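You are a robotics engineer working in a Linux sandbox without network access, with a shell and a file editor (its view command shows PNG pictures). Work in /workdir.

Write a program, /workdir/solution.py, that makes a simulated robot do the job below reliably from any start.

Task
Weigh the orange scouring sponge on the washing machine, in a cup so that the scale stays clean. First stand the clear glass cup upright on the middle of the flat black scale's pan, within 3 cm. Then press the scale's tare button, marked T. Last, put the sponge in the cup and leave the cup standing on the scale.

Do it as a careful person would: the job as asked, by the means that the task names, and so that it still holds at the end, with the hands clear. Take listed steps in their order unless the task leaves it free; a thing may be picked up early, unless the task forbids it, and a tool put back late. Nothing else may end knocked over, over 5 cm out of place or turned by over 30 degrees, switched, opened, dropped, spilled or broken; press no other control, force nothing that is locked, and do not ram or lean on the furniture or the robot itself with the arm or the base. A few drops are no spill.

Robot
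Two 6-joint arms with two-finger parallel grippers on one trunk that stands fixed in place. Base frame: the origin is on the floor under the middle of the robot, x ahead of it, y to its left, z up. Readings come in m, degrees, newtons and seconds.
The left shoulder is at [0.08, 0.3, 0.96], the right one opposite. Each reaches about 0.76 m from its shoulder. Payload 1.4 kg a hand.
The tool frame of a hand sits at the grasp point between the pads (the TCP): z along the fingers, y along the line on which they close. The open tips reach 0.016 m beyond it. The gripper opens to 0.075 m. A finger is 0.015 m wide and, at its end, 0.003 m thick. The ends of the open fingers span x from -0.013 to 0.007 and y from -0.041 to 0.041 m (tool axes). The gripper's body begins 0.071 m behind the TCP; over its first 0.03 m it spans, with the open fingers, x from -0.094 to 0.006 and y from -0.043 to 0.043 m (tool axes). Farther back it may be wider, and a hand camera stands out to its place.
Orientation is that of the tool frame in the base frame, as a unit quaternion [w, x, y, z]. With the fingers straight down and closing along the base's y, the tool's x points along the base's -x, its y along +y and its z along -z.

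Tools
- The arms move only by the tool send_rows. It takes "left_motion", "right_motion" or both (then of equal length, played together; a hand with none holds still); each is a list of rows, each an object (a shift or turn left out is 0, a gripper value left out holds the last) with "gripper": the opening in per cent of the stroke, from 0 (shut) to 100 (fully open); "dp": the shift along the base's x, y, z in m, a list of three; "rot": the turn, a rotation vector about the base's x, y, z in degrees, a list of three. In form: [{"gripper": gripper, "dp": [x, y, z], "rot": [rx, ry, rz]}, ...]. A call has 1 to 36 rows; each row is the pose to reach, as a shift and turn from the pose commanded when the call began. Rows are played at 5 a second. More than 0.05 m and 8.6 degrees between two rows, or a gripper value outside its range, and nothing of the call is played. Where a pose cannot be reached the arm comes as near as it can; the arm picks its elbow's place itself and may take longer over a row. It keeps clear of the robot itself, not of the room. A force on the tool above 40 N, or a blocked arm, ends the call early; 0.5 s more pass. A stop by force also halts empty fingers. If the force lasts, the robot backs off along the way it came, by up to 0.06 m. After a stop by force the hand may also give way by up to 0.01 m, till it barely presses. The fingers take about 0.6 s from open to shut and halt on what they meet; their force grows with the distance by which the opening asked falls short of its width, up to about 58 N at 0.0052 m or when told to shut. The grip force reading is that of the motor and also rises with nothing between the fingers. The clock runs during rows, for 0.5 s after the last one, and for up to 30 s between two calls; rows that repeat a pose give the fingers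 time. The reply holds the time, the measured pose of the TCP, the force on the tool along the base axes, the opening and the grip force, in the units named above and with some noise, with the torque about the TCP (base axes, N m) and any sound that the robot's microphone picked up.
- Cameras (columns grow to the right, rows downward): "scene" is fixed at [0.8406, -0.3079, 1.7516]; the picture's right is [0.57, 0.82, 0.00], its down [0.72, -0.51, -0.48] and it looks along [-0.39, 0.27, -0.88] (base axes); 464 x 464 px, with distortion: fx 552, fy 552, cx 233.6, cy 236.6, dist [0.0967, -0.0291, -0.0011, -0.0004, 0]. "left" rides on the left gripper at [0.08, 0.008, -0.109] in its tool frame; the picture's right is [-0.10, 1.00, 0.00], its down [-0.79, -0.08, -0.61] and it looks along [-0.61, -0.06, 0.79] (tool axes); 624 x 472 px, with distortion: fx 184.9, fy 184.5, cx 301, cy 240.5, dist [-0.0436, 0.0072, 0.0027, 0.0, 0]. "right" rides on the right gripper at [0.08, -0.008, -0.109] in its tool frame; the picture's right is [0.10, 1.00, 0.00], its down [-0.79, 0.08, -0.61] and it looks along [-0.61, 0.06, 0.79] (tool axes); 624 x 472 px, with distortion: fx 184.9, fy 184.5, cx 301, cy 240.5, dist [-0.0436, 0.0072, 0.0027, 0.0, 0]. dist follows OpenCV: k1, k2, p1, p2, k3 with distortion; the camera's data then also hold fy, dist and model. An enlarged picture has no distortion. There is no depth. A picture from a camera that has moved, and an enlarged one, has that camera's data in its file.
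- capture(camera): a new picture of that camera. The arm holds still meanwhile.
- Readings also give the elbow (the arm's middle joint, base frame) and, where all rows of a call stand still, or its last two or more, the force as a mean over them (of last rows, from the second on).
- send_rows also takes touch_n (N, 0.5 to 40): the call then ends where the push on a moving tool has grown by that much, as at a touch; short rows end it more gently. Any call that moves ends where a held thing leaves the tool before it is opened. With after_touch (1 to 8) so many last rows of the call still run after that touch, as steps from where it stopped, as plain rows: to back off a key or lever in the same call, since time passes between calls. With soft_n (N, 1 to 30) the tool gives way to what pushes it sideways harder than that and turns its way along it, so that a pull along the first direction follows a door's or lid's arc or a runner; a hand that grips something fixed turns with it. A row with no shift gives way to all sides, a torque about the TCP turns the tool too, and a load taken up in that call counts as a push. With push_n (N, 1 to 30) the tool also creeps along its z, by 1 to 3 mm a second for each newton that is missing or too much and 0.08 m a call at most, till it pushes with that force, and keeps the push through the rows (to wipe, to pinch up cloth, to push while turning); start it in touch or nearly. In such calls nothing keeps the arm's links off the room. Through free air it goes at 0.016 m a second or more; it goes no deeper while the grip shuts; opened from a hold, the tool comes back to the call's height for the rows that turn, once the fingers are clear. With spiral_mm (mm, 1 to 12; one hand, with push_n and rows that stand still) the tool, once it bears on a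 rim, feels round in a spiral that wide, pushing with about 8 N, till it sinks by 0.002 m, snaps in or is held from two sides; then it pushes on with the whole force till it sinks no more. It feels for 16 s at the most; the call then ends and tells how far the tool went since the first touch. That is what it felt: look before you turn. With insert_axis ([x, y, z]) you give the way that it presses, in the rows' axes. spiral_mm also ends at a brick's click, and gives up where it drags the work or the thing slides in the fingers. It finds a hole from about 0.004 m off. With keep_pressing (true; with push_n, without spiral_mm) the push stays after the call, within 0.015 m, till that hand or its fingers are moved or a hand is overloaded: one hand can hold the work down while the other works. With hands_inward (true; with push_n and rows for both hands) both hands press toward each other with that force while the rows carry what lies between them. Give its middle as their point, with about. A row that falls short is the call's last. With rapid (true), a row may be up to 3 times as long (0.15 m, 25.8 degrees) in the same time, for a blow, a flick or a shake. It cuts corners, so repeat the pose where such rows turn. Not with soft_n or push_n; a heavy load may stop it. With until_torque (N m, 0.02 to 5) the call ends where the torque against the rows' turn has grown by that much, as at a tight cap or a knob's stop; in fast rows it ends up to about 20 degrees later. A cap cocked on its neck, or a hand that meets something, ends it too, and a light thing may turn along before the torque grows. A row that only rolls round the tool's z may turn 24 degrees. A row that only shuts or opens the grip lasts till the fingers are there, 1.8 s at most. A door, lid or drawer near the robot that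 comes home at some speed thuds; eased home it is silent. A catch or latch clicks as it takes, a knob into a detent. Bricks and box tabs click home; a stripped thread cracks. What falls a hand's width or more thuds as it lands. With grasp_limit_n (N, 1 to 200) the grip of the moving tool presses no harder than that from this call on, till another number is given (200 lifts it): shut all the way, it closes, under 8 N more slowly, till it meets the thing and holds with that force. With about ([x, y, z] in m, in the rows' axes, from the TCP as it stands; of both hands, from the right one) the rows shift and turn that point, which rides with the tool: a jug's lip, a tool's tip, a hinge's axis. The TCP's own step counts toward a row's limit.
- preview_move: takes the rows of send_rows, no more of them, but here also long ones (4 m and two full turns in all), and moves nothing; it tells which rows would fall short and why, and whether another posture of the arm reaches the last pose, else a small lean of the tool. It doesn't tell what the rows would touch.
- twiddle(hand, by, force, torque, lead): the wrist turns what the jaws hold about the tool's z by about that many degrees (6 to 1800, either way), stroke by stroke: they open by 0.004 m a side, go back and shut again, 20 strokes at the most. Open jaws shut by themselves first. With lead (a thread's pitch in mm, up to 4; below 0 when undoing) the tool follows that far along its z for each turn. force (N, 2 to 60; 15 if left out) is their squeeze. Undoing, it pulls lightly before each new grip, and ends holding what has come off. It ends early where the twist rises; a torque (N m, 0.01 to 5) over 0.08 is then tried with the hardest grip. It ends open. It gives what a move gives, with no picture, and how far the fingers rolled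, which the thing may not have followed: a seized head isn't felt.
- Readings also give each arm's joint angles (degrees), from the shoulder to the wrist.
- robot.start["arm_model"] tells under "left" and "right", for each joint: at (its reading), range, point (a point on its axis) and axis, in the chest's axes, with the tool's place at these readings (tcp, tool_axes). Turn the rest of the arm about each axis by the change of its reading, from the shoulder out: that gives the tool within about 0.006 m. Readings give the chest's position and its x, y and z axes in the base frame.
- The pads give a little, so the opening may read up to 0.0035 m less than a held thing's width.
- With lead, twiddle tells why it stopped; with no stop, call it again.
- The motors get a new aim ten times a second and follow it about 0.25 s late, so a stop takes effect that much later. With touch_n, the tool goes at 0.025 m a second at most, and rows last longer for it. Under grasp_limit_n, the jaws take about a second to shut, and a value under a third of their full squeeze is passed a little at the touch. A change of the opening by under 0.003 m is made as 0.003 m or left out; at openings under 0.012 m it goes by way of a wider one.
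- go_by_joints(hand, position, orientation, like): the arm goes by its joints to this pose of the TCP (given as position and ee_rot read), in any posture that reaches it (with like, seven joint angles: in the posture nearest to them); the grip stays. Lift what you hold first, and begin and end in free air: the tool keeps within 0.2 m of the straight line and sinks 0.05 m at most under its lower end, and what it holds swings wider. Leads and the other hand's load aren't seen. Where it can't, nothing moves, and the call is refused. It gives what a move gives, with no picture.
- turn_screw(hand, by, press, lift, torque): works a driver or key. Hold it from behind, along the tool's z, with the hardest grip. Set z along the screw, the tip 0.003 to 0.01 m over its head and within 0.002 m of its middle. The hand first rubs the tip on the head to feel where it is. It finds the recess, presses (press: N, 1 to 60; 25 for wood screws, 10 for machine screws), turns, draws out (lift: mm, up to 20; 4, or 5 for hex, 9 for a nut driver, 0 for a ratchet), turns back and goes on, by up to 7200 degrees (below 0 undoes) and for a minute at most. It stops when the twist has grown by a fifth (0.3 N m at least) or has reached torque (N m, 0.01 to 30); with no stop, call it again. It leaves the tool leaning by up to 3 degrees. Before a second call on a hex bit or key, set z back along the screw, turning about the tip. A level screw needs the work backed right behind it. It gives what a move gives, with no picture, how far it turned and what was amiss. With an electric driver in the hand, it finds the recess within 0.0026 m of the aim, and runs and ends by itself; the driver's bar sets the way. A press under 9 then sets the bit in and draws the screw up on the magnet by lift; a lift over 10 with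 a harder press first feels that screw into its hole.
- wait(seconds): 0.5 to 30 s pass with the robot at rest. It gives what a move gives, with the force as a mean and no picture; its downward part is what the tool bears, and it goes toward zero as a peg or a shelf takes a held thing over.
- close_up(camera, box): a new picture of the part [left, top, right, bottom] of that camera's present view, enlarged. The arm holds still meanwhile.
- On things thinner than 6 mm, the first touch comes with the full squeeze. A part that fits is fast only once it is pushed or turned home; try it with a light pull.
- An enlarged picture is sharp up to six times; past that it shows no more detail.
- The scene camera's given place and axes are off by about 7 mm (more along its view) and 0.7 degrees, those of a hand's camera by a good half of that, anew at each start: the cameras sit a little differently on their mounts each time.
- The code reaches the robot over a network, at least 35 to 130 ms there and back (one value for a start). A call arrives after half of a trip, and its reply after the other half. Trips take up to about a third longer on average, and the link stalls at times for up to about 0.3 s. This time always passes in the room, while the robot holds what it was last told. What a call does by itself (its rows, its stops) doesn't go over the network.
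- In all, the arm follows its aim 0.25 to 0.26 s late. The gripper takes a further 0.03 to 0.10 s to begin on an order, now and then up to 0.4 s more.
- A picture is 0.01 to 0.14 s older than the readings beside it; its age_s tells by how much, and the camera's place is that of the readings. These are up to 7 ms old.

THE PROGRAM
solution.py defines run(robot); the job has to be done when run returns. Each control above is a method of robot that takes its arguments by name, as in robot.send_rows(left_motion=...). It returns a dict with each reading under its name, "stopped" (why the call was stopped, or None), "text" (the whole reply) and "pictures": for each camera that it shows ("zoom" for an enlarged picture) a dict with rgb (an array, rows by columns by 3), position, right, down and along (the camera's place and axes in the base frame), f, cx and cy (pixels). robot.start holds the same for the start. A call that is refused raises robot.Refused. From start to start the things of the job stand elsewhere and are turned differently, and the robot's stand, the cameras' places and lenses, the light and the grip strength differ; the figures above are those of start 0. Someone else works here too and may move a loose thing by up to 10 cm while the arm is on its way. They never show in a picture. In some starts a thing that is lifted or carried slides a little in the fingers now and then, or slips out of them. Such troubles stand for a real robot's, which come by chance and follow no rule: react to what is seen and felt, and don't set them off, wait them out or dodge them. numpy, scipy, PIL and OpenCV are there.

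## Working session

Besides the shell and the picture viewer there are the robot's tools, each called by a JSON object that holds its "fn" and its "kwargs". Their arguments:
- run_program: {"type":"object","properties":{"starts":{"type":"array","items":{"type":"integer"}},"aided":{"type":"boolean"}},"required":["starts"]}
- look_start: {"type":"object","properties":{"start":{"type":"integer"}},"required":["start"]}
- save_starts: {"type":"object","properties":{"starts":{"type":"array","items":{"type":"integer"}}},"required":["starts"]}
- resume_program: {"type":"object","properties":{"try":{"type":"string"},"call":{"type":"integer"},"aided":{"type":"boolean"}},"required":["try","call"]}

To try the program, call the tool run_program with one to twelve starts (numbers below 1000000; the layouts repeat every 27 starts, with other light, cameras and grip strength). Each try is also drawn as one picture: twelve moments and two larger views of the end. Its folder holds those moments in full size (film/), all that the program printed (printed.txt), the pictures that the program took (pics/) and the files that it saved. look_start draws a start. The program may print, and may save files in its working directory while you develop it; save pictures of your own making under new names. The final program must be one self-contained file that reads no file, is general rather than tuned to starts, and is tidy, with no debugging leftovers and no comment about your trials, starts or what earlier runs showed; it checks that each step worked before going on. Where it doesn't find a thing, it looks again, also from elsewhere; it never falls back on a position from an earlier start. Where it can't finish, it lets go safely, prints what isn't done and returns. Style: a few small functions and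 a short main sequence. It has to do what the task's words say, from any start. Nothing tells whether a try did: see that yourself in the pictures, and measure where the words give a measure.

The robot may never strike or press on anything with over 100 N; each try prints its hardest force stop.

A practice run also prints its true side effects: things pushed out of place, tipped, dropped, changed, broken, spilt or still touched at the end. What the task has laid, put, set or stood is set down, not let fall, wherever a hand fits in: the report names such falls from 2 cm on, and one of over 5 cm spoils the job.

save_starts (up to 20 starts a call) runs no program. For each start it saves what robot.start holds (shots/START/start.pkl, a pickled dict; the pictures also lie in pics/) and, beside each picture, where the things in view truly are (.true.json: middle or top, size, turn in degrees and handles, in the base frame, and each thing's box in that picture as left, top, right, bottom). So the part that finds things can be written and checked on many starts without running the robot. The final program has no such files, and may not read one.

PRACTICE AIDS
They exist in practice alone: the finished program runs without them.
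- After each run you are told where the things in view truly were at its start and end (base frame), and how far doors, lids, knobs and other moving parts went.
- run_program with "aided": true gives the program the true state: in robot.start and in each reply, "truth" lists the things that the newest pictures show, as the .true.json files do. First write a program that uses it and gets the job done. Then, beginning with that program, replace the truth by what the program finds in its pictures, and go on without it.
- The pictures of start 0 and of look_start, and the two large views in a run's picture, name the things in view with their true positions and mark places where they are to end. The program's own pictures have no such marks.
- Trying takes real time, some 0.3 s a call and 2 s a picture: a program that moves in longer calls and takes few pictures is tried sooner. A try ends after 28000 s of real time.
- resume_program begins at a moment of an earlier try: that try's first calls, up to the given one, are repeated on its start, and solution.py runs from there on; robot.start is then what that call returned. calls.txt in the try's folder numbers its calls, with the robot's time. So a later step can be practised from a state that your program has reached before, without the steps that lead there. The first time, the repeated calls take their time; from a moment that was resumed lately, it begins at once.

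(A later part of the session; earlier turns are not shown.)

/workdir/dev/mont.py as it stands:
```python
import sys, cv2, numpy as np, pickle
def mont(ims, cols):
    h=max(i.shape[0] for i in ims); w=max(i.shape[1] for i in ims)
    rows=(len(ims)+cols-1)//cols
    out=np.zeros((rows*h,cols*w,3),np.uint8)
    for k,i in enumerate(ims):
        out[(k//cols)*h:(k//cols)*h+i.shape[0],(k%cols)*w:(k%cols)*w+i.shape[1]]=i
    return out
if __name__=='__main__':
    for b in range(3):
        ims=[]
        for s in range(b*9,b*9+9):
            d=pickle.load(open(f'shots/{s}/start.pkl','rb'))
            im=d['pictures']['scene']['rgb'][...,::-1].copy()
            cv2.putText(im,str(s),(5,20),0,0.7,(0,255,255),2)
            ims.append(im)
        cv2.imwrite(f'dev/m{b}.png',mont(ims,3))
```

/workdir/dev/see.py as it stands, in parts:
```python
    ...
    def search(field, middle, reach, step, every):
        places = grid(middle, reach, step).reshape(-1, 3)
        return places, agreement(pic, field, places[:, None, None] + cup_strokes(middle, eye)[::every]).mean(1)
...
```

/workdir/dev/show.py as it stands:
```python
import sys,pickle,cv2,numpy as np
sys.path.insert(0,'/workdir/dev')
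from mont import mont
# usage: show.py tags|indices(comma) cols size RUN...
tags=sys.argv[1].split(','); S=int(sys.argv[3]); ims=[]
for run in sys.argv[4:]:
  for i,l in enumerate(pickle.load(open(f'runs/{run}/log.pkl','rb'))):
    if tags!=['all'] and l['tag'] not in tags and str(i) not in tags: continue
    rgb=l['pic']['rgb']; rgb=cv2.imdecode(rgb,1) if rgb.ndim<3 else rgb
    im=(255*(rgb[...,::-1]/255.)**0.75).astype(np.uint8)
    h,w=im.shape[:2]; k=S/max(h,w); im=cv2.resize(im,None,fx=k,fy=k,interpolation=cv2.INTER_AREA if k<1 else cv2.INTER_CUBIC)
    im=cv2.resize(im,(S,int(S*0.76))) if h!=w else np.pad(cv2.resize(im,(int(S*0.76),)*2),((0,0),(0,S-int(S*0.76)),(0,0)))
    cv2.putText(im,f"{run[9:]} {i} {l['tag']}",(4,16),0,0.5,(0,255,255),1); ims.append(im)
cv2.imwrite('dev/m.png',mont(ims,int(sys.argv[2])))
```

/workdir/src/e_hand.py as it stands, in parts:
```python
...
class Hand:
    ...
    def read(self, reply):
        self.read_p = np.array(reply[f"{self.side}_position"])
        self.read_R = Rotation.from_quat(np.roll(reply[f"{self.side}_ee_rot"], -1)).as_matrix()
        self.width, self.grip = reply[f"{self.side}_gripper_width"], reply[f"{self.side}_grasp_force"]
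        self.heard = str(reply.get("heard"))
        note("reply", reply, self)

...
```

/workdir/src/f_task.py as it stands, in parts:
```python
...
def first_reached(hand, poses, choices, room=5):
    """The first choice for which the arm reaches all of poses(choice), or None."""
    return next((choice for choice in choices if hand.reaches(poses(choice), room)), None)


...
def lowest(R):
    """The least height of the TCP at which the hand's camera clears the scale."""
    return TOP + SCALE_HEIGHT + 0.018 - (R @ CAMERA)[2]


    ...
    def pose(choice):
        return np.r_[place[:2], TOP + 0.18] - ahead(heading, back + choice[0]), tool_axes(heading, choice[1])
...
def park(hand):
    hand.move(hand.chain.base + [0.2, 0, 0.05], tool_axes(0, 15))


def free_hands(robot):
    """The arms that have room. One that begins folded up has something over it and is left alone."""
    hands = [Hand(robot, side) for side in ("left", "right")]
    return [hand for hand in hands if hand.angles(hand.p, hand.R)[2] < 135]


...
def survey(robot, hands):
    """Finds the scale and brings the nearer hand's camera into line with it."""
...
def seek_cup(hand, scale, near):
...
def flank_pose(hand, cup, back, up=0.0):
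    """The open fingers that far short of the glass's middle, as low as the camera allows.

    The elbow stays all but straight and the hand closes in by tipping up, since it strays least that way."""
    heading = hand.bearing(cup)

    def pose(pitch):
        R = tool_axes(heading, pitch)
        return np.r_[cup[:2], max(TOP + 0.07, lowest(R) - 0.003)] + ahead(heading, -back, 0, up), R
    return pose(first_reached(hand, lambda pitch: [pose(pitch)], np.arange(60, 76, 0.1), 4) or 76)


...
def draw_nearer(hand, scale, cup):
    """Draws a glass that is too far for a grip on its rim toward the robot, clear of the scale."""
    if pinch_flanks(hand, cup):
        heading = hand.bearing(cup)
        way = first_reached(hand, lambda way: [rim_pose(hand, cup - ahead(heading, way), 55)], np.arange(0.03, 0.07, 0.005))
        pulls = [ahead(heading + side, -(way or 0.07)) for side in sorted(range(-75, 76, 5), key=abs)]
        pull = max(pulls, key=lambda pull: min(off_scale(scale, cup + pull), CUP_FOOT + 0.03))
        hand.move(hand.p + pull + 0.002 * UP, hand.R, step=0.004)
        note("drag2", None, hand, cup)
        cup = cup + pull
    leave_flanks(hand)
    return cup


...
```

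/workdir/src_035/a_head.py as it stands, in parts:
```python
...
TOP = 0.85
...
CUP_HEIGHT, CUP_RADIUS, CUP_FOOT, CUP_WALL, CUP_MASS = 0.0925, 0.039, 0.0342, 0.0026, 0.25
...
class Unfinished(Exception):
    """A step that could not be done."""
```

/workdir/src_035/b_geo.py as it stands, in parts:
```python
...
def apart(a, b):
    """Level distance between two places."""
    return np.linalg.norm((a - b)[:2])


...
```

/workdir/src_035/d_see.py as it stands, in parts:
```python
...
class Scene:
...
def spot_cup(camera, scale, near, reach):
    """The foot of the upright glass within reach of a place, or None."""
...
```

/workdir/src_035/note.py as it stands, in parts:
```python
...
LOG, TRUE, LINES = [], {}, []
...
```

{"fn": "run_program", "kwargs": {"starts": [10,64,91], "aided": true}}

```text
start 10: the program ran to its end; ended at 69 s after 56 calls; force stops 0; side effects: none; picture: runs/040_start10/film.png
truly, at the start (base frame, m): tumbler middle [0.584, 0.273, 0.896], turned 127.0 degrees; kitchen scale pan top [0.528, 0.12, 0.868], turned -90.0 degrees; kitchen scale tare button middle [0.424, 0.065, 0.869], slid to -0.0 (shut 0.0, open 0.002); scouring sponge middle [0.534, -0.027, 0.884]; tumbler top [0.584, 0.273, 0.862], turned 127.0 degrees; detergent drawer middle [0.407, 0.303, 0.767], slid to -0.0 (shut 0.0, open 0.13); washing machine start button middle [0.353, -0.145, 0.776], slid to -0.0 (shut 0.0, open 0.004); washing machine programme dial middle [0.349, 0.105, 0.768], turned to 0.0 degrees (shut 0.0, open 300.0); hand soap bottle middle [0.58, -0.128, 0.922], turned -90.0 degrees; kitchen scale middle [0.51, 0.12, 0.859], turned -90.0 degrees; hand soap pump middle [0.58, -0.146, 1.025], slid to -0.0 (shut 0.0,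 open 0.013); soap basket middle [0.535, -0.028, 0.88], turned -78.0 degrees; washing powder box middle [0.667, -0.122, 0.956], turned -90.0 degrees
truly, at the end (base frame, m): tumbler middle [0.589, 0.279, 0.896], turned 125.0 degrees; kitchen scale pan top [0.528, 0.12, 0.868], turned -90.0 degrees; kitchen scale tare button middle [0.424, 0.065, 0.869], slid to -0.0 (shut 0.0, open 0.002); scouring sponge middle [0.534, -0.027, 0.884]; tumbler top [0.589, 0.279, 0.862], turned 125.0 degrees; detergent drawer middle [0.407, 0.303, 0.767], slid to -0.0 (shut 0.0, open 0.13); kitchen scale middle [0.51, 0.12, 0.859], turned -90.0 degrees; washing machine programme dial middle [0.349, 0.105, 0.768], turned to 0.0 degrees (shut 0.0, open 300.0); soap basket middle [0.535, -0.028, 0.88], turned -78.0 degrees; hand soap bottle middle [0.58, -0.128, 0.922], turned -90.0 degrees; washing powder box middle [0.667, -0.122, 0.956], turned -90.0 degrees; hand soap pump middle [0.58, -0.146, 1.025], slid to -0.0 (shut 0.0, open 0.013); rag box middle [0.815, -0.035, 0.951], turned -90.0 degrees; large basin middle [0.801, -0.036, 1.213], turned -90.0 degrees
truly, parts that move: kitchen scale tare button slides from 0 (shut) to 2 (open) mm: -0 at the start, -0 to -0 on the way, -0 at the end; detergent drawer slides from 0 (shut) to 130 (open) mm: -0 at the start, -0 to -0 on the way, -0 at the end; washing machine start button slides from 0 (shut) to 4 (open) mm: -0 at the start, -0 to -0 on the way, -0 at the end; washing machine programme dial turns from 0 (shut) to 300 (open) degrees: 0 at the start, 0 to 0 on the way, 0 at the end; hand soap pump slides from 0 (shut) to 13 (open) mm: -0 at the start, -0 to -0 on the way, -0 at the end
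steer 0.07 True pitch 69.5 cup-p 47,50,-133 r 69 shift -26,11,-4 off [ 0.   0.   0.  -3.4 -0.7 -2.1]
steer 0.055 True pitch 70.2 cup-p 36,38,-93 r 52 shift -23,12,-7 off [ 0.   0.   0.  -3.4 -0.7 -2.1]
steer 0.042 True pitch 72.8 cup-p 38,40,-76 r 55 shift -30,3,-13 off [ 0.   0.   0.  -3.4 -0.7 -2.1]
steer 0.033 True pitch 75.4 cup-p 31,33,-78 r 45 shift -28,5,-14 off [ 0.   0.   0.  -3.4 -0.7 -2.1]
75 got 75.4 z 935 want 936 r 46 side 0 w 0.0722 g 0.1 q [47. 76.  8. 24.  1.  2.] cup [0.584, 0.274, 0.896]
76 got 76.1 z 933 want 937 r 44 side -1 w 0.0725 g 3.9 q [47. 76.  8. 23.  1.  2.] cup [0.584, 0.274, 0.896]
77 got 77.4 z 936 want 939 r 41 side -1 w 0.0714 g 0.1 q [47. 77.  8. 21.  1.  2.] cup [0.589, 0.279, 0.896]
78 got 78.0 z 934 want 940 r 39 side 0 w 0.0722 g 0.0 q [47. 78.  6. 21.  1.  2.] cup [0.589, 0.279, 0.896]

start 64: the program ran to its end; ended at 75 s after 60 calls; force stops 0; side effects: none; picture: runs/040_start64/film.png
truly, at the start (base frame, m): tumbler middle [0.584, 0.273, 0.896], turned 127.0 degrees; kitchen scale pan top [0.528, 0.12, 0.868], turned -90.0 degrees; kitchen scale tare button middle [0.424, 0.065, 0.869], slid to -0.0 (shut 0.0, open 0.002); scouring sponge middle [0.534, -0.027, 0.884]; tumbler top [0.584, 0.273, 0.862], turned 127.0 degrees; detergent drawer middle [0.407, 0.303, 0.767], slid to -0.0 (shut 0.0, open 0.13); washing machine start button middle [0.353, -0.145, 0.776], slid to -0.0 (shut 0.0, open 0.004); washing machine programme dial middle [0.349, 0.105, 0.768], turned to 0.0 degrees (shut 0.0, open 300.0); hand soap bottle middle [0.58, -0.128, 0.922], turned -90.0 degrees; kitchen scale middle [0.51, 0.12, 0.859], turned -90.0 degrees; hand soap pump middle [0.58, -0.146, 1.025],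 slid to -0.0 (shut 0.0, open 0.013); soap basket middle [0.535, -0.028, 0.88], turned -78.0 degrees; washing powder box middle [0.667, -0.122, 0.956], turned -90.0 degrees
truly, at the end (base frame, m): tumbler middle [0.588, 0.279, 0.896], turned 125.0 degrees; kitchen scale pan top [0.528, 0.12, 0.868], turned -90.0 degrees; kitchen scale tare button middle [0.424, 0.065, 0.869], slid to -0.0 (shut 0.0, open 0.002); scouring sponge middle [0.534, -0.027, 0.884]; tumbler top [0.588, 0.279, 0.862], turned 125.0 degrees; detergent drawer middle [0.407, 0.303, 0.767], slid to -0.0 (shut 0.0, open 0.13); kitchen scale middle [0.51, 0.12, 0.859], turned -90.0 degrees; washing machine programme dial middle [0.349, 0.105, 0.768], turned to 0.0 degrees (shut 0.0, open 300.0); soap basket middle [0.535, -0.028, 0.88], turned -78.0 degrees; hand soap bottle middle [0.58, -0.128, 0.922], turned -90.0 degrees; washing powder box middle [0.667, -0.122, 0.956], turned -90.0 degrees; hand soap pump middle [0.58, -0.146, 1.025], slid to -0.0 (shut 0.0, open 0.013); rag box middle [0.815, -0.035, 0.951], turned -90.0 degrees; large basin middle [0.801, -0.036, 1.213], turned -90.0 degrees
truly, parts that move: kitchen scale tare button slides from 0 (shut) to 2 (open) mm: -0 at the start, -0 to -0 on the way, -0 at the end; detergent drawer slides from 0 (shut) to 130 (open) mm: -0 at the start, -0 to -0 on the way, -0 at the end; washing machine start button slides from 0 (shut) to 4 (open) mm: -0 at the start, -0 to -0 on the way, -0 at the end; washing machine programme dial turns from 0 (shut) to 300 (open) degrees: 0 at the start, 0 to 0 on the way, 0 at the end; hand soap pump slides from 0 (shut) to 13 (open) mm: -0 at the start, -0 to -0 on the way, -0 at the end
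steer 0.07 True pitch 67.6 cup-p 47,52,-126 r 69 shift -22,-5,-4 off [ 0.   0.   0.  -3.3 -0.6 -1.9]
steer 0.055 True pitch 68.3 cup-p 38,42,-88 r 56 shift -21,-6,-4 off [ 0.   0.   0.  -3.3 -0.6 -1.9]
steer 0.042 True pitch 72.7 cup-p 32,38,-72 r 50 shift -25,-14,-9 off [ 0.   0.   0.  -3.3 -0.6 -1.9]
steer 0.033 True pitch 76.0 cup-p 21,23,-89 r 31 shift -17,-5,-6 off [ 0.   0.   0.  -3.3 -0.6 -1.9]
75 got 74.4 z 932 want 936 r 33 side 2 w 0.0714 g 2.8 q [47. 78.  6. 25.  1.  2.] cup [0.585, 0.273, 0.896]
76 got 76.7 z 938 want 937 r 29 side 0 w 0.0726 g 4.4 q [47. 76.  9. 21.  0.  2.] cup [0.584, 0.274, 0.896]
77 got 76.7 z 938 want 939 r 28 side 0 w 0.0728 g 5.3 q [47. 78.  7. 22.  0.  2.] cup [0.585, 0.276, 0.896]
78 got 77.7 z 940 want 940 r 26 side 0 w 0.072 g 0.1 q [47. 78.  7. 21.  1.  2.] cup [0.588, 0.279, 0.896]

start 91: the program ran to its end; ended at 24 s after 18 calls; force stops 0; side effects: none; picture: runs/040_start91/film.png
truly, at the start (base frame, m): tumbler middle [0.584, 0.273, 0.896], turned 127.0 degrees; kitchen scale pan top [0.528, 0.12, 0.868], turned -90.0 degrees; kitchen scale tare button middle [0.424, 0.065, 0.869], slid to -0.0 (shut 0.0, open 0.002); scouring sponge middle [0.534, -0.027, 0.884]; tumbler top [0.584, 0.273, 0.862], turned 127.0 degrees; detergent drawer middle [0.407, 0.303, 0.767], slid to -0.0 (shut 0.0, open 0.13); washing machine start button middle [0.353, -0.145, 0.776], slid to -0.0 (shut 0.0, open 0.004); washing machine programme dial middle [0.349, 0.105, 0.768], turned to 0.0 degrees (shut 0.0, open 300.0); hand soap bottle middle [0.58, -0.128, 0.922], turned -90.0 degrees; kitchen scale middle [0.51, 0.12, 0.859], turned -90.0 degrees; hand soap pump middle [0.58, -0.146, 1.025], slid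 to -0.0 (shut 0.0, open 0.013); soap basket middle [0.535, -0.028, 0.88], turned -78.0 degrees; washing powder box middle [0.667, -0.122, 0.956], turned -90.0 degrees
truly, at the end (base frame, m): tumbler middle [0.513, 0.298, 0.896], turned 127.0 degrees; kitchen scale pan top [0.528, 0.12, 0.868], turned -90.0 degrees; kitchen scale tare button middle [0.424, 0.065, 0.869], slid to -0.0 (shut 0.0, open 0.002); scouring sponge middle [0.534, -0.027, 0.884]; tumbler top [0.513, 0.298, 0.862], turned 127.0 degrees; detergent drawer middle [0.407, 0.303, 0.767], slid to -0.0 (shut 0.0, open 0.13); kitchen scale middle [0.51, 0.12, 0.859], turned -90.0 degrees; washing machine programme dial middle [0.349, 0.105, 0.768], turned to 0.0 degrees (shut 0.0, open 300.0); soap basket middle [0.535, -0.028, 0.88], turned -78.0 degrees; hand soap bottle middle [0.58, -0.128, 0.922], turned -90.0 degrees; washing powder box middle [0.667, -0.122, 0.956], turned -90.0 degrees; hand soap pump middle [0.58, -0.146, 1.025], slid to -0.0 (shut 0.0, open 0.013); rag box middle [0.815, -0.035, 0.951], turned -90.0 degrees; large basin middle [0.801, -0.036, 1.213], turned -90.0 degrees
truly, parts that move: kitchen scale tare button slides from 0 (shut) to 2 (open) mm: -0 at the start, -0 to -0 on the way, -0 at the end; detergent drawer slides from 0 (shut) to 130 (open) mm: -0 at the start, -0 to -0 on the way, -0 at the end; washing machine start button slides from 0 (shut) to 4 (open) mm: -0 at the start, -0 to -0 on the way, -0 at the end; washing machine programme dial turns from 0 (shut) to 300 (open) degrees: 0 at the start, 0 to 0 on the way, 0 at the end; hand soap pump slides from 0 (shut) to 13 (open) mm: -0 at the start, -0 to -0 on the way, -0 at the end
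steer 0.07 False pitch 67.6 cup-p 49,51,-136 r 71 shift -18,6,1 off [ 0.   0.   0.  -3.  -0.4 -2.2]
```

```bash
cd /workdir && python3 - <<'E'
p='src/f_task.py'; s=open(p).read()
def rep(a,b):
    global s
    assert s.count(a)==1,(a,s.count(a)); s=s.replace(a,b)
rep("np.arange(60, 76, 0.1), 4) or 76)","np.arange(60, 78, 0.1), 4) or 78)")
rep("max(TOP + 0.07, lowest(R) - 0.003)]","np.clip(lowest(R) - 0.003, TOP + 0.07, TOP + CUP_HEIGHT - 0.005)]")
open(p,'w').write(s)
E
bash mk.sh dbg
```

```text
993 solution.py
```

{"fn": "run_program", "kwargs": {"starts": [10,64,118], "aided": true}}

```text
start 10: the program ran to its end; ended at 900 s after 605 calls; force stops 0; side effects: none; picture: runs/041_start10/film.png
truly, at the start (base frame, m): tumbler middle [0.584, 0.273, 0.896], turned 127.0 degrees; kitchen scale pan top [0.528, 0.12, 0.868], turned -90.0 degrees; kitchen scale tare button middle [0.424, 0.065, 0.869], slid to -0.0 (shut 0.0, open 0.002); scouring sponge middle [0.534, -0.027, 0.884]; tumbler top [0.584, 0.273, 0.862], turned 127.0 degrees; detergent drawer middle [0.407, 0.303, 0.767], slid to -0.0 (shut 0.0, open 0.13); washing machine start button middle [0.353, -0.145, 0.776], slid to -0.0 (shut 0.0, open 0.004); washing machine programme dial middle [0.349, 0.105, 0.768], turned to 0.0 degrees (shut 0.0, open 300.0); hand soap bottle middle [0.58, -0.128, 0.922], turned -90.0 degrees; kitchen scale middle [0.51, 0.12, 0.859], turned -90.0 degrees; hand soap pump middle [0.58, -0.146, 1.025], slid to -0.0 (shut 0.0, open 0.013); soap basket middle [0.535, -0.028, 0.88], turned -78.0 degrees; washing powder box middle [0.667, -0.122, 0.956], turned -90.0 degrees
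truly, at the end (base frame, m): tumbler middle [0.59, 0.285, 0.896], turned 125.0 degrees; kitchen scale pan top [0.527, 0.118, 0.868], turned -89.0 degrees; kitchen scale tare button middle [0.424, 0.062, 0.869], slid to -0.0 (shut 0.0, open 0.002); scouring sponge middle [0.534, -0.027, 0.884]; tumbler top [0.59, 0.285, 0.862], turned 125.0 degrees; detergent drawer middle [0.407, 0.303, 0.767], slid to -0.0 (shut 0.0, open 0.13); washing machine programme dial middle [0.349, 0.105, 0.768], turned to 0.0 degrees (shut 0.0, open 300.0); kitchen scale middle [0.509, 0.118, 0.859], turned -89.0 degrees; washing machine start button middle [0.353, -0.145, 0.776], slid to -0.0 (shut 0.0, open 0.004); hand soap pump middle [0.58, -0.146, 1.025], slid to -0.0 (shut 0.0, open 0.013); hand soap bottle middle [0.58, -0.128, 0.922], turned -90.0 degrees; soap basket middle [0.535, -0.028, 0.88], turned -78.0 degrees
truly, parts that move: kitchen scale tare button slides from 0 (shut) to 2 (open) mm: -0 at the start, -0 to -0 on the way, -0 at the end; detergent drawer slides from 0 (shut) to 130 (open) mm: -0 at the start, -0 to -0 on the way, -0 at the end; washing machine start button slides from 0 (shut) to 4 (open) mm: -0 at the start, -0 to -0 on the way, -0 at the end; washing machine programme dial turns from 0 (shut) to 300 (open) degrees: 0 at the start, 0 to 0 on the way, 0 at the end; hand soap pump slides from 0 (shut) to 13 (open) mm: -0 at the start, -0 to -0 on the way, -0 at the end
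Not done: the glass does not stand on the middle of the pan

start 64: the program ran to its end; ended at 847 s after 583 calls; force stops 0; side effects: none; picture: runs/041_start64/film.png
truly, at the start (base frame, m): tumbler middle [0.584, 0.273, 0.896], turned 127.0 degrees; kitchen scale pan top [0.528, 0.12, 0.868], turned -90.0 degrees; kitchen scale tare button middle [0.424, 0.065, 0.869], slid to -0.0 (shut 0.0, open 0.002); scouring sponge middle [0.534, -0.027, 0.884]; tumbler top [0.584, 0.273, 0.862], turned 127.0 degrees; detergent drawer middle [0.407, 0.303, 0.767], slid to -0.0 (shut 0.0, open 0.13); washing machine start button middle [0.353, -0.145, 0.776], slid to -0.0 (shut 0.0, open 0.004); washing machine programme dial middle [0.349, 0.105, 0.768], turned to 0.0 degrees (shut 0.0, open 300.0); hand soap bottle middle [0.58, -0.128, 0.922], turned -90.0 degrees; kitchen scale middle [0.51, 0.12, 0.859], turned -90.0 degrees; hand soap pump middle [0.58, -0.146, 1.025], slid to -0.0 (shut 0.0, open 0.013); soap basket middle [0.535, -0.028, 0.88], turned -78.0 degrees; washing powder box middle [0.667, -0.122, 0.956], turned -90.0 degrees
truly, at the end (base frame, m): tumbler middle [0.592, 0.284, 0.896], turned 123.0 degrees; kitchen scale pan top [0.527, 0.118, 0.868], turned -89.0 degrees; kitchen scale tare button middle [0.424, 0.061, 0.869], slid to -0.0 (shut 0.0, open 0.002); scouring sponge middle [0.534, -0.027, 0.884]; tumbler top [0.592, 0.284, 0.862], turned 123.0 degrees; detergent drawer middle [0.407, 0.303, 0.767], slid to -0.0 (shut 0.0, open 0.13); washing machine programme dial middle [0.349, 0.105, 0.768], turned to 0.0 degrees (shut 0.0, open 300.0); kitchen scale middle [0.509, 0.118, 0.859], turned -89.0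 degrees; washing machine start button middle [0.353, -0.145, 0.776], slid to -0.0 (shut 0.0, open 0.004); hand soap pump middle [0.58, -0.146, 1.025], slid to -0.0 (shut 0.0, open 0.013); hand soap bottle middle [0.58, -0.128, 0.922], turned -90.0 degrees; soap basket middle [0.535, -0.028, 0.88], turned -78.0 degrees; washing powder box middle [0.667, -0.122, 0.956], turned -90.0 degrees
truly, parts that move: kitchen scale tare button slides from 0 (shut) to 2 (open) mm: -0 at the start, -0 to -0 on the way, -0 at the end; detergent drawer slides from 0 (shut) to 130 (open) mm: -0 at the start, -0 to -0 on the way, -0 at the end; washing machine start button slides from 0 (shut) to 4 (open) mm: -0 at the start, -0 to -0 on the way, -0 at the end; washing machine programme dial turns from 0 (shut) to 300 (open) degrees: 0 at the start, 0 to 0 on the way, 0 at the end; hand soap pump slides from 0 (shut) to 13 (open) mm: -0 at the start, -0 to -0 on the way, -0 at the end
Not done: the glass does not stand on the middle of the pan

start 118: the program ran to its end; ended at 906 s after 605 calls; force stops 0; side effects: none; picture: runs/041_start118/film.png
truly, at the start (base frame, m): tumbler middle [0.584, 0.273, 0.896], turned 127.0 degrees; kitchen scale pan top [0.528, 0.12, 0.868], turned -90.0 degrees; kitchen scale tare button middle [0.424, 0.065, 0.869], slid to -0.0 (shut 0.0, open 0.002); scouring sponge middle [0.534, -0.027, 0.884]; tumbler top [0.584, 0.273, 0.862], turned 127.0 degrees; detergent drawer middle [0.407, 0.303, 0.767], slid to -0.0 (shut 0.0, open 0.13); washing machine start button middle [0.353, -0.145, 0.776], slid to -0.0 (shut 0.0, open 0.004); washing machine programme dial middle [0.349, 0.105, 0.768], turned to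 0.0 degrees (shut 0.0, open 300.0); hand soap bottle middle [0.58, -0.128, 0.922], turned -90.0 degrees; kitchen scale middle [0.51, 0.12, 0.859], turned -90.0 degrees; hand soap pump middle [0.58, -0.146, 1.025], slid to -0.0 (shut 0.0, open 0.013); soap basket middle [0.535, -0.028, 0.88], turned -78.0 degrees; washing powder box middle [0.667, -0.122, 0.956], turned -90.0 degrees
truly, at the end (base frame, m): tumbler middle [0.585, 0.292, 0.896], turned 121.0 degrees; kitchen scale pan top [0.527, 0.118, 0.868], turned -89.0 degrees; kitchen scale tare button middle [0.424, 0.061, 0.869], slid to -0.0 (shut 0.0, open 0.002); scouring sponge middle [0.534, -0.027, 0.884]; tumbler top [0.585, 0.292, 0.862], turned 121.0 degrees; detergent drawer middle [0.407, 0.303, 0.767], slid to -0.0 (shut 0.0, open 0.13); washing machine programme dial middle [0.349, 0.105, 0.768], turned to 0.0 degrees (shut 0.0, open 300.0); kitchen scale middle [0.509, 0.117, 0.859], turned -89.0 degrees; washing machine start button middle [0.353, -0.145, 0.776], slid to -0.0 (shut 0.0, open 0.004); hand soap pump middle [0.58, -0.146, 1.025], slid to -0.0 (shut 0.0, open 0.013); hand soap bottle middle [0.58, -0.128, 0.922], turned -90.0 degrees; soap basket middle [0.535, -0.028, 0.88], turned -78.0 degrees; washing powder box middle [0.667, -0.122, 0.956], turned -90.0 degrees
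truly, parts that move: kitchen scale tare button slides from 0 (shut) to 2 (open) mm: -0 at the start, -0 to -0 on the way, -0 at the end; detergent drawer slides from 0 (shut) to 130 (open) mm: -0 at the start, -0 to -0 on the way, -0 at the end; washing machine start button slides from 0 (shut) to 4 (open) mm: -0 at the start, -0 to -0 on the way, -0 at the end; washing machine programme dial turns from 0 (shut) to 300 (open) degrees: 0 at the start, 0 to 0 on the way, 0 at the end; hand soap pump slides from 0 (shut) to 13 (open) mm: -0 at the start, -0 to -0 on the way, -0 at the end
Not done: the glass does not stand on the middle of the pan
```

```bash
cd /workdir && python3 dev/sum.py 041 | cut -c1-420; for s in 10 64 118; do grep "drag" runs/041_start$s/notes.txt | head -7 | cut -c1-100; echo; done
```

```text
start10 cups c.47 c.43 drag drag drag drag drag drag drag drag drag drag drag drag drag drag drag drag drag drag drag drag drag drag drag drag drag drag drag drag drag drag drag drag drag drag drag drag drag drag drag drag drag drag drag drag drag drag drag drag c.37 drag drag drag drag drag drag drag drag
start64 cups c.45 c.43 c.41 c.43 c.42 drag drag drag drag c.46 c.43 c.41 c.41 c.4 drag drag drag drag c.44 c.47 c.44 c.43 c.43 c.43 drag drag drag drag c.42 c.43 c.42 c.41 c.41 drag drag drag drag c.45 c.44 c.44 c.45 c.45 drag drag drag drag c.44 c.44 c.46 c.45 drag drag drag drag c.45 c.44 c.42 c.23 drag c.45 c.44 c.44 c.46 c.46 drag drag drag drag c.47 c.45 c.45 c.45 c.45 drag drag drag drag c.46 c.46 c.46 c.47 dra
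start118 cups c.43 c.42 c.44 c.44 drag drag drag drag c.46 c.46 c.45 c.45 drag drag drag drag c.46 c.46 c.45 c.45 drag drag drag drag c.46 c.45 c.45 c.45 drag drag drag drag c.45 c.43 c.46 c.45 drag drag drag drag c.46 c.45 c.46 c.45 drag drag drag drag c.47 c.45 c.46 c.45 drag drag drag drag c.47 c.47 c.47 c.47 drag drag drag drag c.46 c.44 c.46 c.47 drag drag drag drag c.45 c.43 c.43 drag drag drag drag c.47 c.45 c
drag H 78.34 69.0 941.29 749.33 -7.64 off 0,0,0 w 69 g 0.1 F [-5. -5.  2.] L -12
drag H 79.14 72.2 942.77 749.89 -7.64 off 0,0,0 w 72 g 0.1 F [-0.  0.  2.] L -12
drag H 78.63 72.2 941.62 749.62 -7.64 off 0,0,0 w 72 g 0.1 F [2. 2. 2.] L -12
drag H 74.17 71.0 927.53 733.17 -7.64 off 0,0,0 w 71 g 0.1 F [-1. -2. -1.] L -12
drag H 78.35 72.2 942.04 749.87 -6.77 off 0,0,0 w 72 g 0.0 F [2. 2. 1.] L -50
drag H 78.79 71.0 943.02 750.36 -6.77 off 0,0,0 w 71 g 0.1 F [-3. -4.  1.] L -50
drag H 78.71 71.0 942.51 750.53 -6.77 off 0,0,0 w 71 g 0.0 F [-2. -3.  2.] L -50

drag H 78.68 71.0 944.28 734.5 -5.2 off 0,0,0 w 71 g 0.0 F [2. 2. 2.] L -50
drag H 78.61 71.0 943.76 734.44 -5.2 off 0,0,0 w 71 g 0.1 F [ 0. -0.  1.] L -50
drag H 78.7 72.0 944.55 734.51 -5.2 off 0,0,0 w 72 g 0.1 F [1. 1. 2.] L -50
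drag H 73.65 72.0 928.43 717.6 -5.2 off 0,0,0 w 72 g 1.9 F [3. 3. 3.] L -50
drag H 78.57 69.0 943.21 731.63 -5.7 off 0,0,0 w 69 g 0.0 F [-5. -5.  3.] L -50
drag H 78.75 72.0 943.65 731.82 -5.7 off 0,0,0 w 72 g 0.0 F [-4. -3.  2.] L -50
drag H 79.19 72.0 944.89 732.73 -5.7 off 0,0,0 w 72 g 0.0 F [1. 2. 3.] L -50

drag H 78.08 68.9 938.86 735.99 -9.21 off 0,0,0 w 69 g 0.1 F [-6. -6.  2.] L -43
drag H 78.23 72.0 939.47 736.51 -9.21 off 0,0,0 w 72 g 0.1 F [2. 3. 1.] L -43
drag H 77.82 71.1 937.56 735.89 -9.21 off 0,0,0 w 71 g 0.1 F [ 1. -1.  2.] L -43
drag H 72.79 72.0 922.28 718.22 -9.21 off 0,0,0 w 72 g 0.2 F [-2. -3. -0.] L -43
drag H 78.48 71.1 937.86 734.32 -10.8 off 0,0,0 w 71 g 0.1 F [-2. -1.  1.] L -50
drag H 78.04 71.1 937.22 734.08 -10.8 off 0,0,0 w 71 g 0.1 F [2. 2. 1.] L -50
drag H 78.11 72.0 937.13 733.98 -10.8 off 0,0,0 w 72 g 0.0 F [1. 0. 3.] L -50
```

```bash
cd /workdir && python3 - <<'E'
import re
for s in (10,64,118):
    print(s); n=0
    for l in open(f'runs/041_start{s}/notes.txt'):
        m=re.search(r'cup H ([\d.]+) \S+ at (\S+) err (\S+)',l)
        if m:
            a=[int(v) for v in m.group(2).split(',')]; e=[int(v) for v in m.group(3).split(',')]
            print(' ',m.group(1),'true',a[0]-e[0],a[1]-e[1],'err',e,end=';')
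        if l.startswith('drag'):
            n+=1; print('D',end='')
            if n%4==0: print()
            if n>=8: break
E
sed -n 8,24p runs/041_start118/trace.txt | cut -c1-135
```

```text
10
  0.65 true 584 273 err [-11, 13, 2];  0.61 true 584 273 err [-14, 12, 6];  0.64 true 584 273 err [-14, 12, 6];  0.53 true 584 273 err [-14, 11, 3];  0.55 true 584 273 err [-14, 11, 3];  0.47 true 584 273 err [-4, 22, 8];  0.43 true 584 273 err [-4, 22, 7];  0.48 true 584 275 err [-18, 5, -3];  0.55 true 584 275 err [-20, 3, -2];DDDD
  0.65 true 589 280 err [-12, 12, 2];  0.64 true 589 280 err [-16, 13, 7];  0.65 true 589 280 err [-15, 13, 7];  0.52 true 589 280 err [-14, 11, 5];  0.56 true 589 280 err [-14, 10, 4];  0.5 true 589 280 err [-13, 13, 3];  0.52 true 589 280 err [-13, 13, 3];  0.5 true 589 280 err [-13, 13, 2];  0.53 true 589 280 err [-13, 13, 3];DDDD
64
  0.6 true 584 273 err [-10, -6, 4];  0.53 true 584 273 err [-12, -7, 9];  0.58 true 584 273 err [-12, -7, 9];  0.45 true 584 273 err [-11, -5, 4];  0.48 true 584 273 err [-11, -5, 4];  0.43 true 584 273 err [-6, 2, 9];  0.41 true 584 273 err [-4, 4, 9];  0.43 true 586 275 err [-19, -13, 0];  0.42 true 586 275 err [-19, -13, -1];DDDD
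  0.6 true 589 280 err [-10, -7, 3];  0.55 true 589 280 err [-9, -2, 6];  0.61 true 589 280 err [-9, -2, 6];  0.46 true 589 280 err [-16, -9, 7];  0.5 true 589 280 err [-16, -9, 7];  0.43 true 589 280 err [-6, 1, 7];  0.41 true 589 280 err [-3, 3, 7];  0.41 true 589 280 err [-12, -12, 0];  0.4 true 589 280 err [-11, -13, 0];DDDD
118
  0.62 true 584 273 err [-6, -6, 1];  0.59 true 584 273 err [-5, -1, 5];  0.66 true 584 273 err [-9, -5, 8];  0.5 true 584 273 err [-7, -5, 1];  0.55 true 584 273 err [-7, -5, 1];  0.43 true 584 273 err [1, 4, 7];  0.42 true 584 273 err [0, 1, 6];  0.44 true 588 276 err [-15, -12, -1];  0.44 true 588 276 err [-15, -12, 0];DDDD
  0.64 true 591 281 err [-5, -6, 2];  0.62 true 591 281 err [-6, 0, 5];  0.64 true 591 281 err [-8, -3, 6];  0.51 true 591 281 err [-9, -6, 4];  0.55 true 591 281 err [-9, -6, 4];  0.46 true 591 281 err [0, 1, 7];  0.46 true 591 281 err [1, 0, 6];  0.45 true 591 281 err [-7, -8, 3];  0.45 true 591 281 err [-7, -8, 3];DDDD
7 t22.1 p 530,218,986 p-aim 0,1,0 load 38 dq [ 0.1 -0.1  0.4 -0.6  0.   0.1] q [47. 67. 10. 37.  1.  2.] J [46.7, 67.3, 0.0, 24.3, 23.2
9 t25.2 p 541,227,930 p-aim 7,10,-53 load 38 dq [ 0.2  4.8  2.4 -6.9  0.   0. ] q [47. 72. 12. 30.  1.  2.] J [46.8, 72.1, 0.0, 26.1, 1
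9 t26.8 p 542,229,954 p-aim 1,1,7 load 94 dq [ 0.  -0.3 -0.5 -0.  -0.1  0. ] q [47. 71. 10. 31.  1.  2.] J [46.8, 71.4, 0.0, 23.7, 17.5
9 t28.4 p 541,227,936 p-aim -2,-2,-18 load 40 dq [-0.   0.3  2.1 -0.4  0.2  0. ] q [47. 72. 12. 30.  1.  2.] J [46.7, 71.7, 0.0, 26.2, 
9 t29.8 p 542,228,946 p-aim 1,0,-1 load 70 dq [-0.1 -0.3  1.2 -1.2  0.   0.1] q [47. 71. 11. 30.  1.  2.] J [46.7, 71.5, 0.0, 25.1, 16.
11 t32.1 p 550,238,943 p-aim 8,10,-9 load 53 dq [ 0.2  2.7 -0.3 -5.9 -0.2  0.1] q [47. 74. 10. 25.  1.  2.] J [47.0, 74.6, 0.0, 23.0, 1
11 t33.5 p 549,236,929 p-aim -2,-2,-9 load 2 dq [-0.   0.   0.8  0.6  0.1  0. ] q [47. 75. 11. 25.  1.  2.] J [46.9, 74.5, 0.0, 24.8, 1
13 t35.7 p 553,241,941 p-aim 10,12,13 load 2 dq [ 0.1  3.  -3.7 -5.4 -0.1 -0. ] q [47. 78.  7. 20.  1.  2.] J [47.0, 77.9, 0.0, 20.2, 6
13 t37.0 p 552,239,938 p-aim 0,0,1 load -15 dq [ 0.  -0.1  0.   0.1 -0.1  0. ] q [47. 78.  6. 21.  1.  2.] J [47.0, 79.0, 0.0, 17.7, 8.
15 t39.0 p 557,244,940 p-aim 0,2,4 load -15 dq [ 0.1 -0.5  0.8 -1.1  0.1 -0. ] q [47. 78.  7. 20.  1.  2.] J [47.0, 78.1, 0.0, 19.8, 6.
15 t40.5 p 557,244,941 p-aim 1,1,6 load -27 dq [ 0.  -1.4  2.5 -2.2 -0.  -0. ] q [47. 77.  8. 19.  1.  2.] J [47.0, 77.2, 0.0, 21.6, 5.
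15 t41.9 p 556,243,939 p-aim 0,0,5 load -43 dq [ 0.  -1.5  2.3 -1.4  0.  -0. ] q [47. 77.  8. 20.  1.  2.] J [47.0, 77.3, 0.0, 21.1, 6.
15 t44.3 p 556,243,938 p-aim 1,0,7 load -43 dq [-0.  -0.9  1.  -0.9  0.1 -0. ] q [47. 78.  7. 21.  1.  2.] J [47.1, 78.4, 0.0, 19.0, 8.
15 t46.6 p 557,243,939 p-aim 1,0,9 load -43 dq [-0.  -1.1  1.  -0.9 -0.  -0. ] q [47. 78.  7. 21.  1.  2.] J [47.0, 77.9, 0.0, 20.1, 7.
16 t48.0 p 557,243,938 p-aim 1,0,8 load -43 dq [-0.1 -0.5 -0.1 -0.   0.  -0.1] q [47. 78.  6. 22.  1.  2.] J [47.0, 78.7, 0.0, 18.4, 8.
16 t50.8 p 556,244,939 p-aim 1,1,9 load -43 dq [ 0.  -0.5 -0.1 -0.4 -0.1 -0. ] q [47. 78.  6. 21.  1.  2.] J [47.1, 78.6, 0.0, 18.6, 7.
16 t52.4 p 557,244,939 p-aim 1,1,10 load -43 dq [ 0.  -0.6 -0.1 -0.4 -0.1 -0.1] q [47. 78.  6. 21.  1.  2.] J [47.0, 78.5, 0.0, 19.0, 7
```

```bash
cd /workdir && python3 dev/show.py x 3 420 040_start10 040_start64 2>&1 | tail -3; ls -la dev/m.png
```

```text
-rw-r--r-- 1 agent agent 1439292 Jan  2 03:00 dev/m.png
```

View /workdir/dev/m.png

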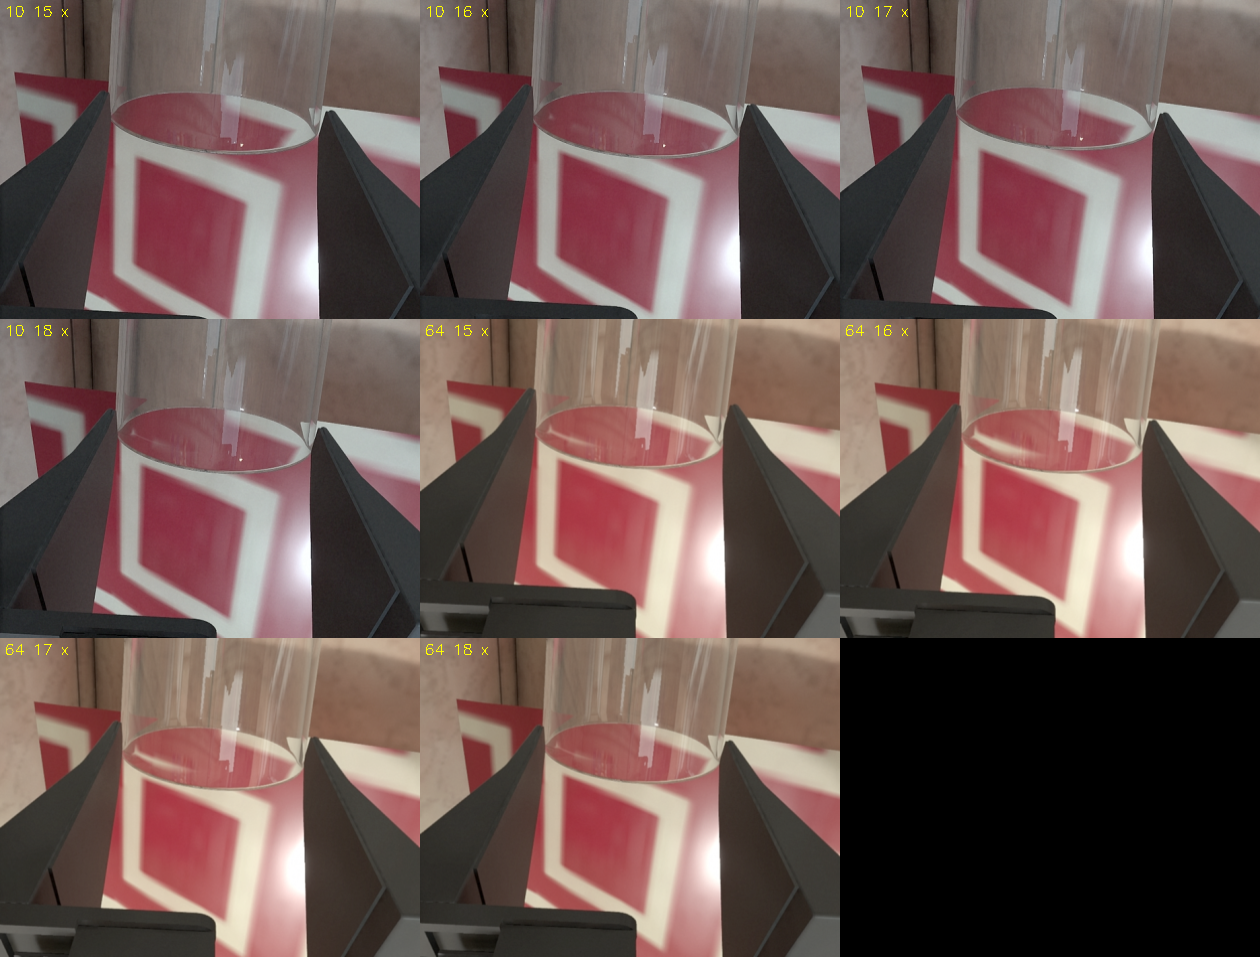

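```bash
cd /workdir && python3 - <<'E'
p='src/f_task.py'; s=open(p).read()
def rep(a,b):
    global s
    assert s.count(a)==1,(a,s.count(a)); s=s.replace(a,b)
rep("    return pose(first_reached(hand, lambda pitch: [pose(pitch)], np.arange(60, 78, 0.1), 4) or 78)",
"""    most = np.interp(back, [0.012, 0.022, 0.055], [78, 77, 64])
    return pose(first_reached(hand, lambda pitch: [pose(pitch)], np.arange(60, most, 0.1), 4) or most)""")
rep("TOP + CUP_HEIGHT - 0.005)]","TOP + CUP_HEIGHT - 0.003)]")
rep('''clear of the scale."""
''','''clear of the scale."""
    if apart(cup - hand.shift, hand.chain.base) > 0.79:
        raise Unfinished("the glass is out of reach")
''')
open(p,'w').write(s)
E
cat > dev/e19.py <<'E'

def _run(robot):
    hands = free_hands(robot)
    for hand in hands:
        park(hand)
    hand, scale = survey(robot, hands)
    cup = spot_cup(Scene(robot), scale, scale[0], 0.33)
    for _ in range(2):
        cup = seek_cup(hand, scale, cup)
        print("r", apart(cup - hand.shift, hand.chain.base), TRUE["tumbler"]["centre"])
        if apart(cup - hand.shift, hand.chain.base) < 0.76: break
        cup = draw_nearer(hand, scale, cup)
E
bash mk.sh dbg dev/e19.py
```

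```text
1008 solution.py
```

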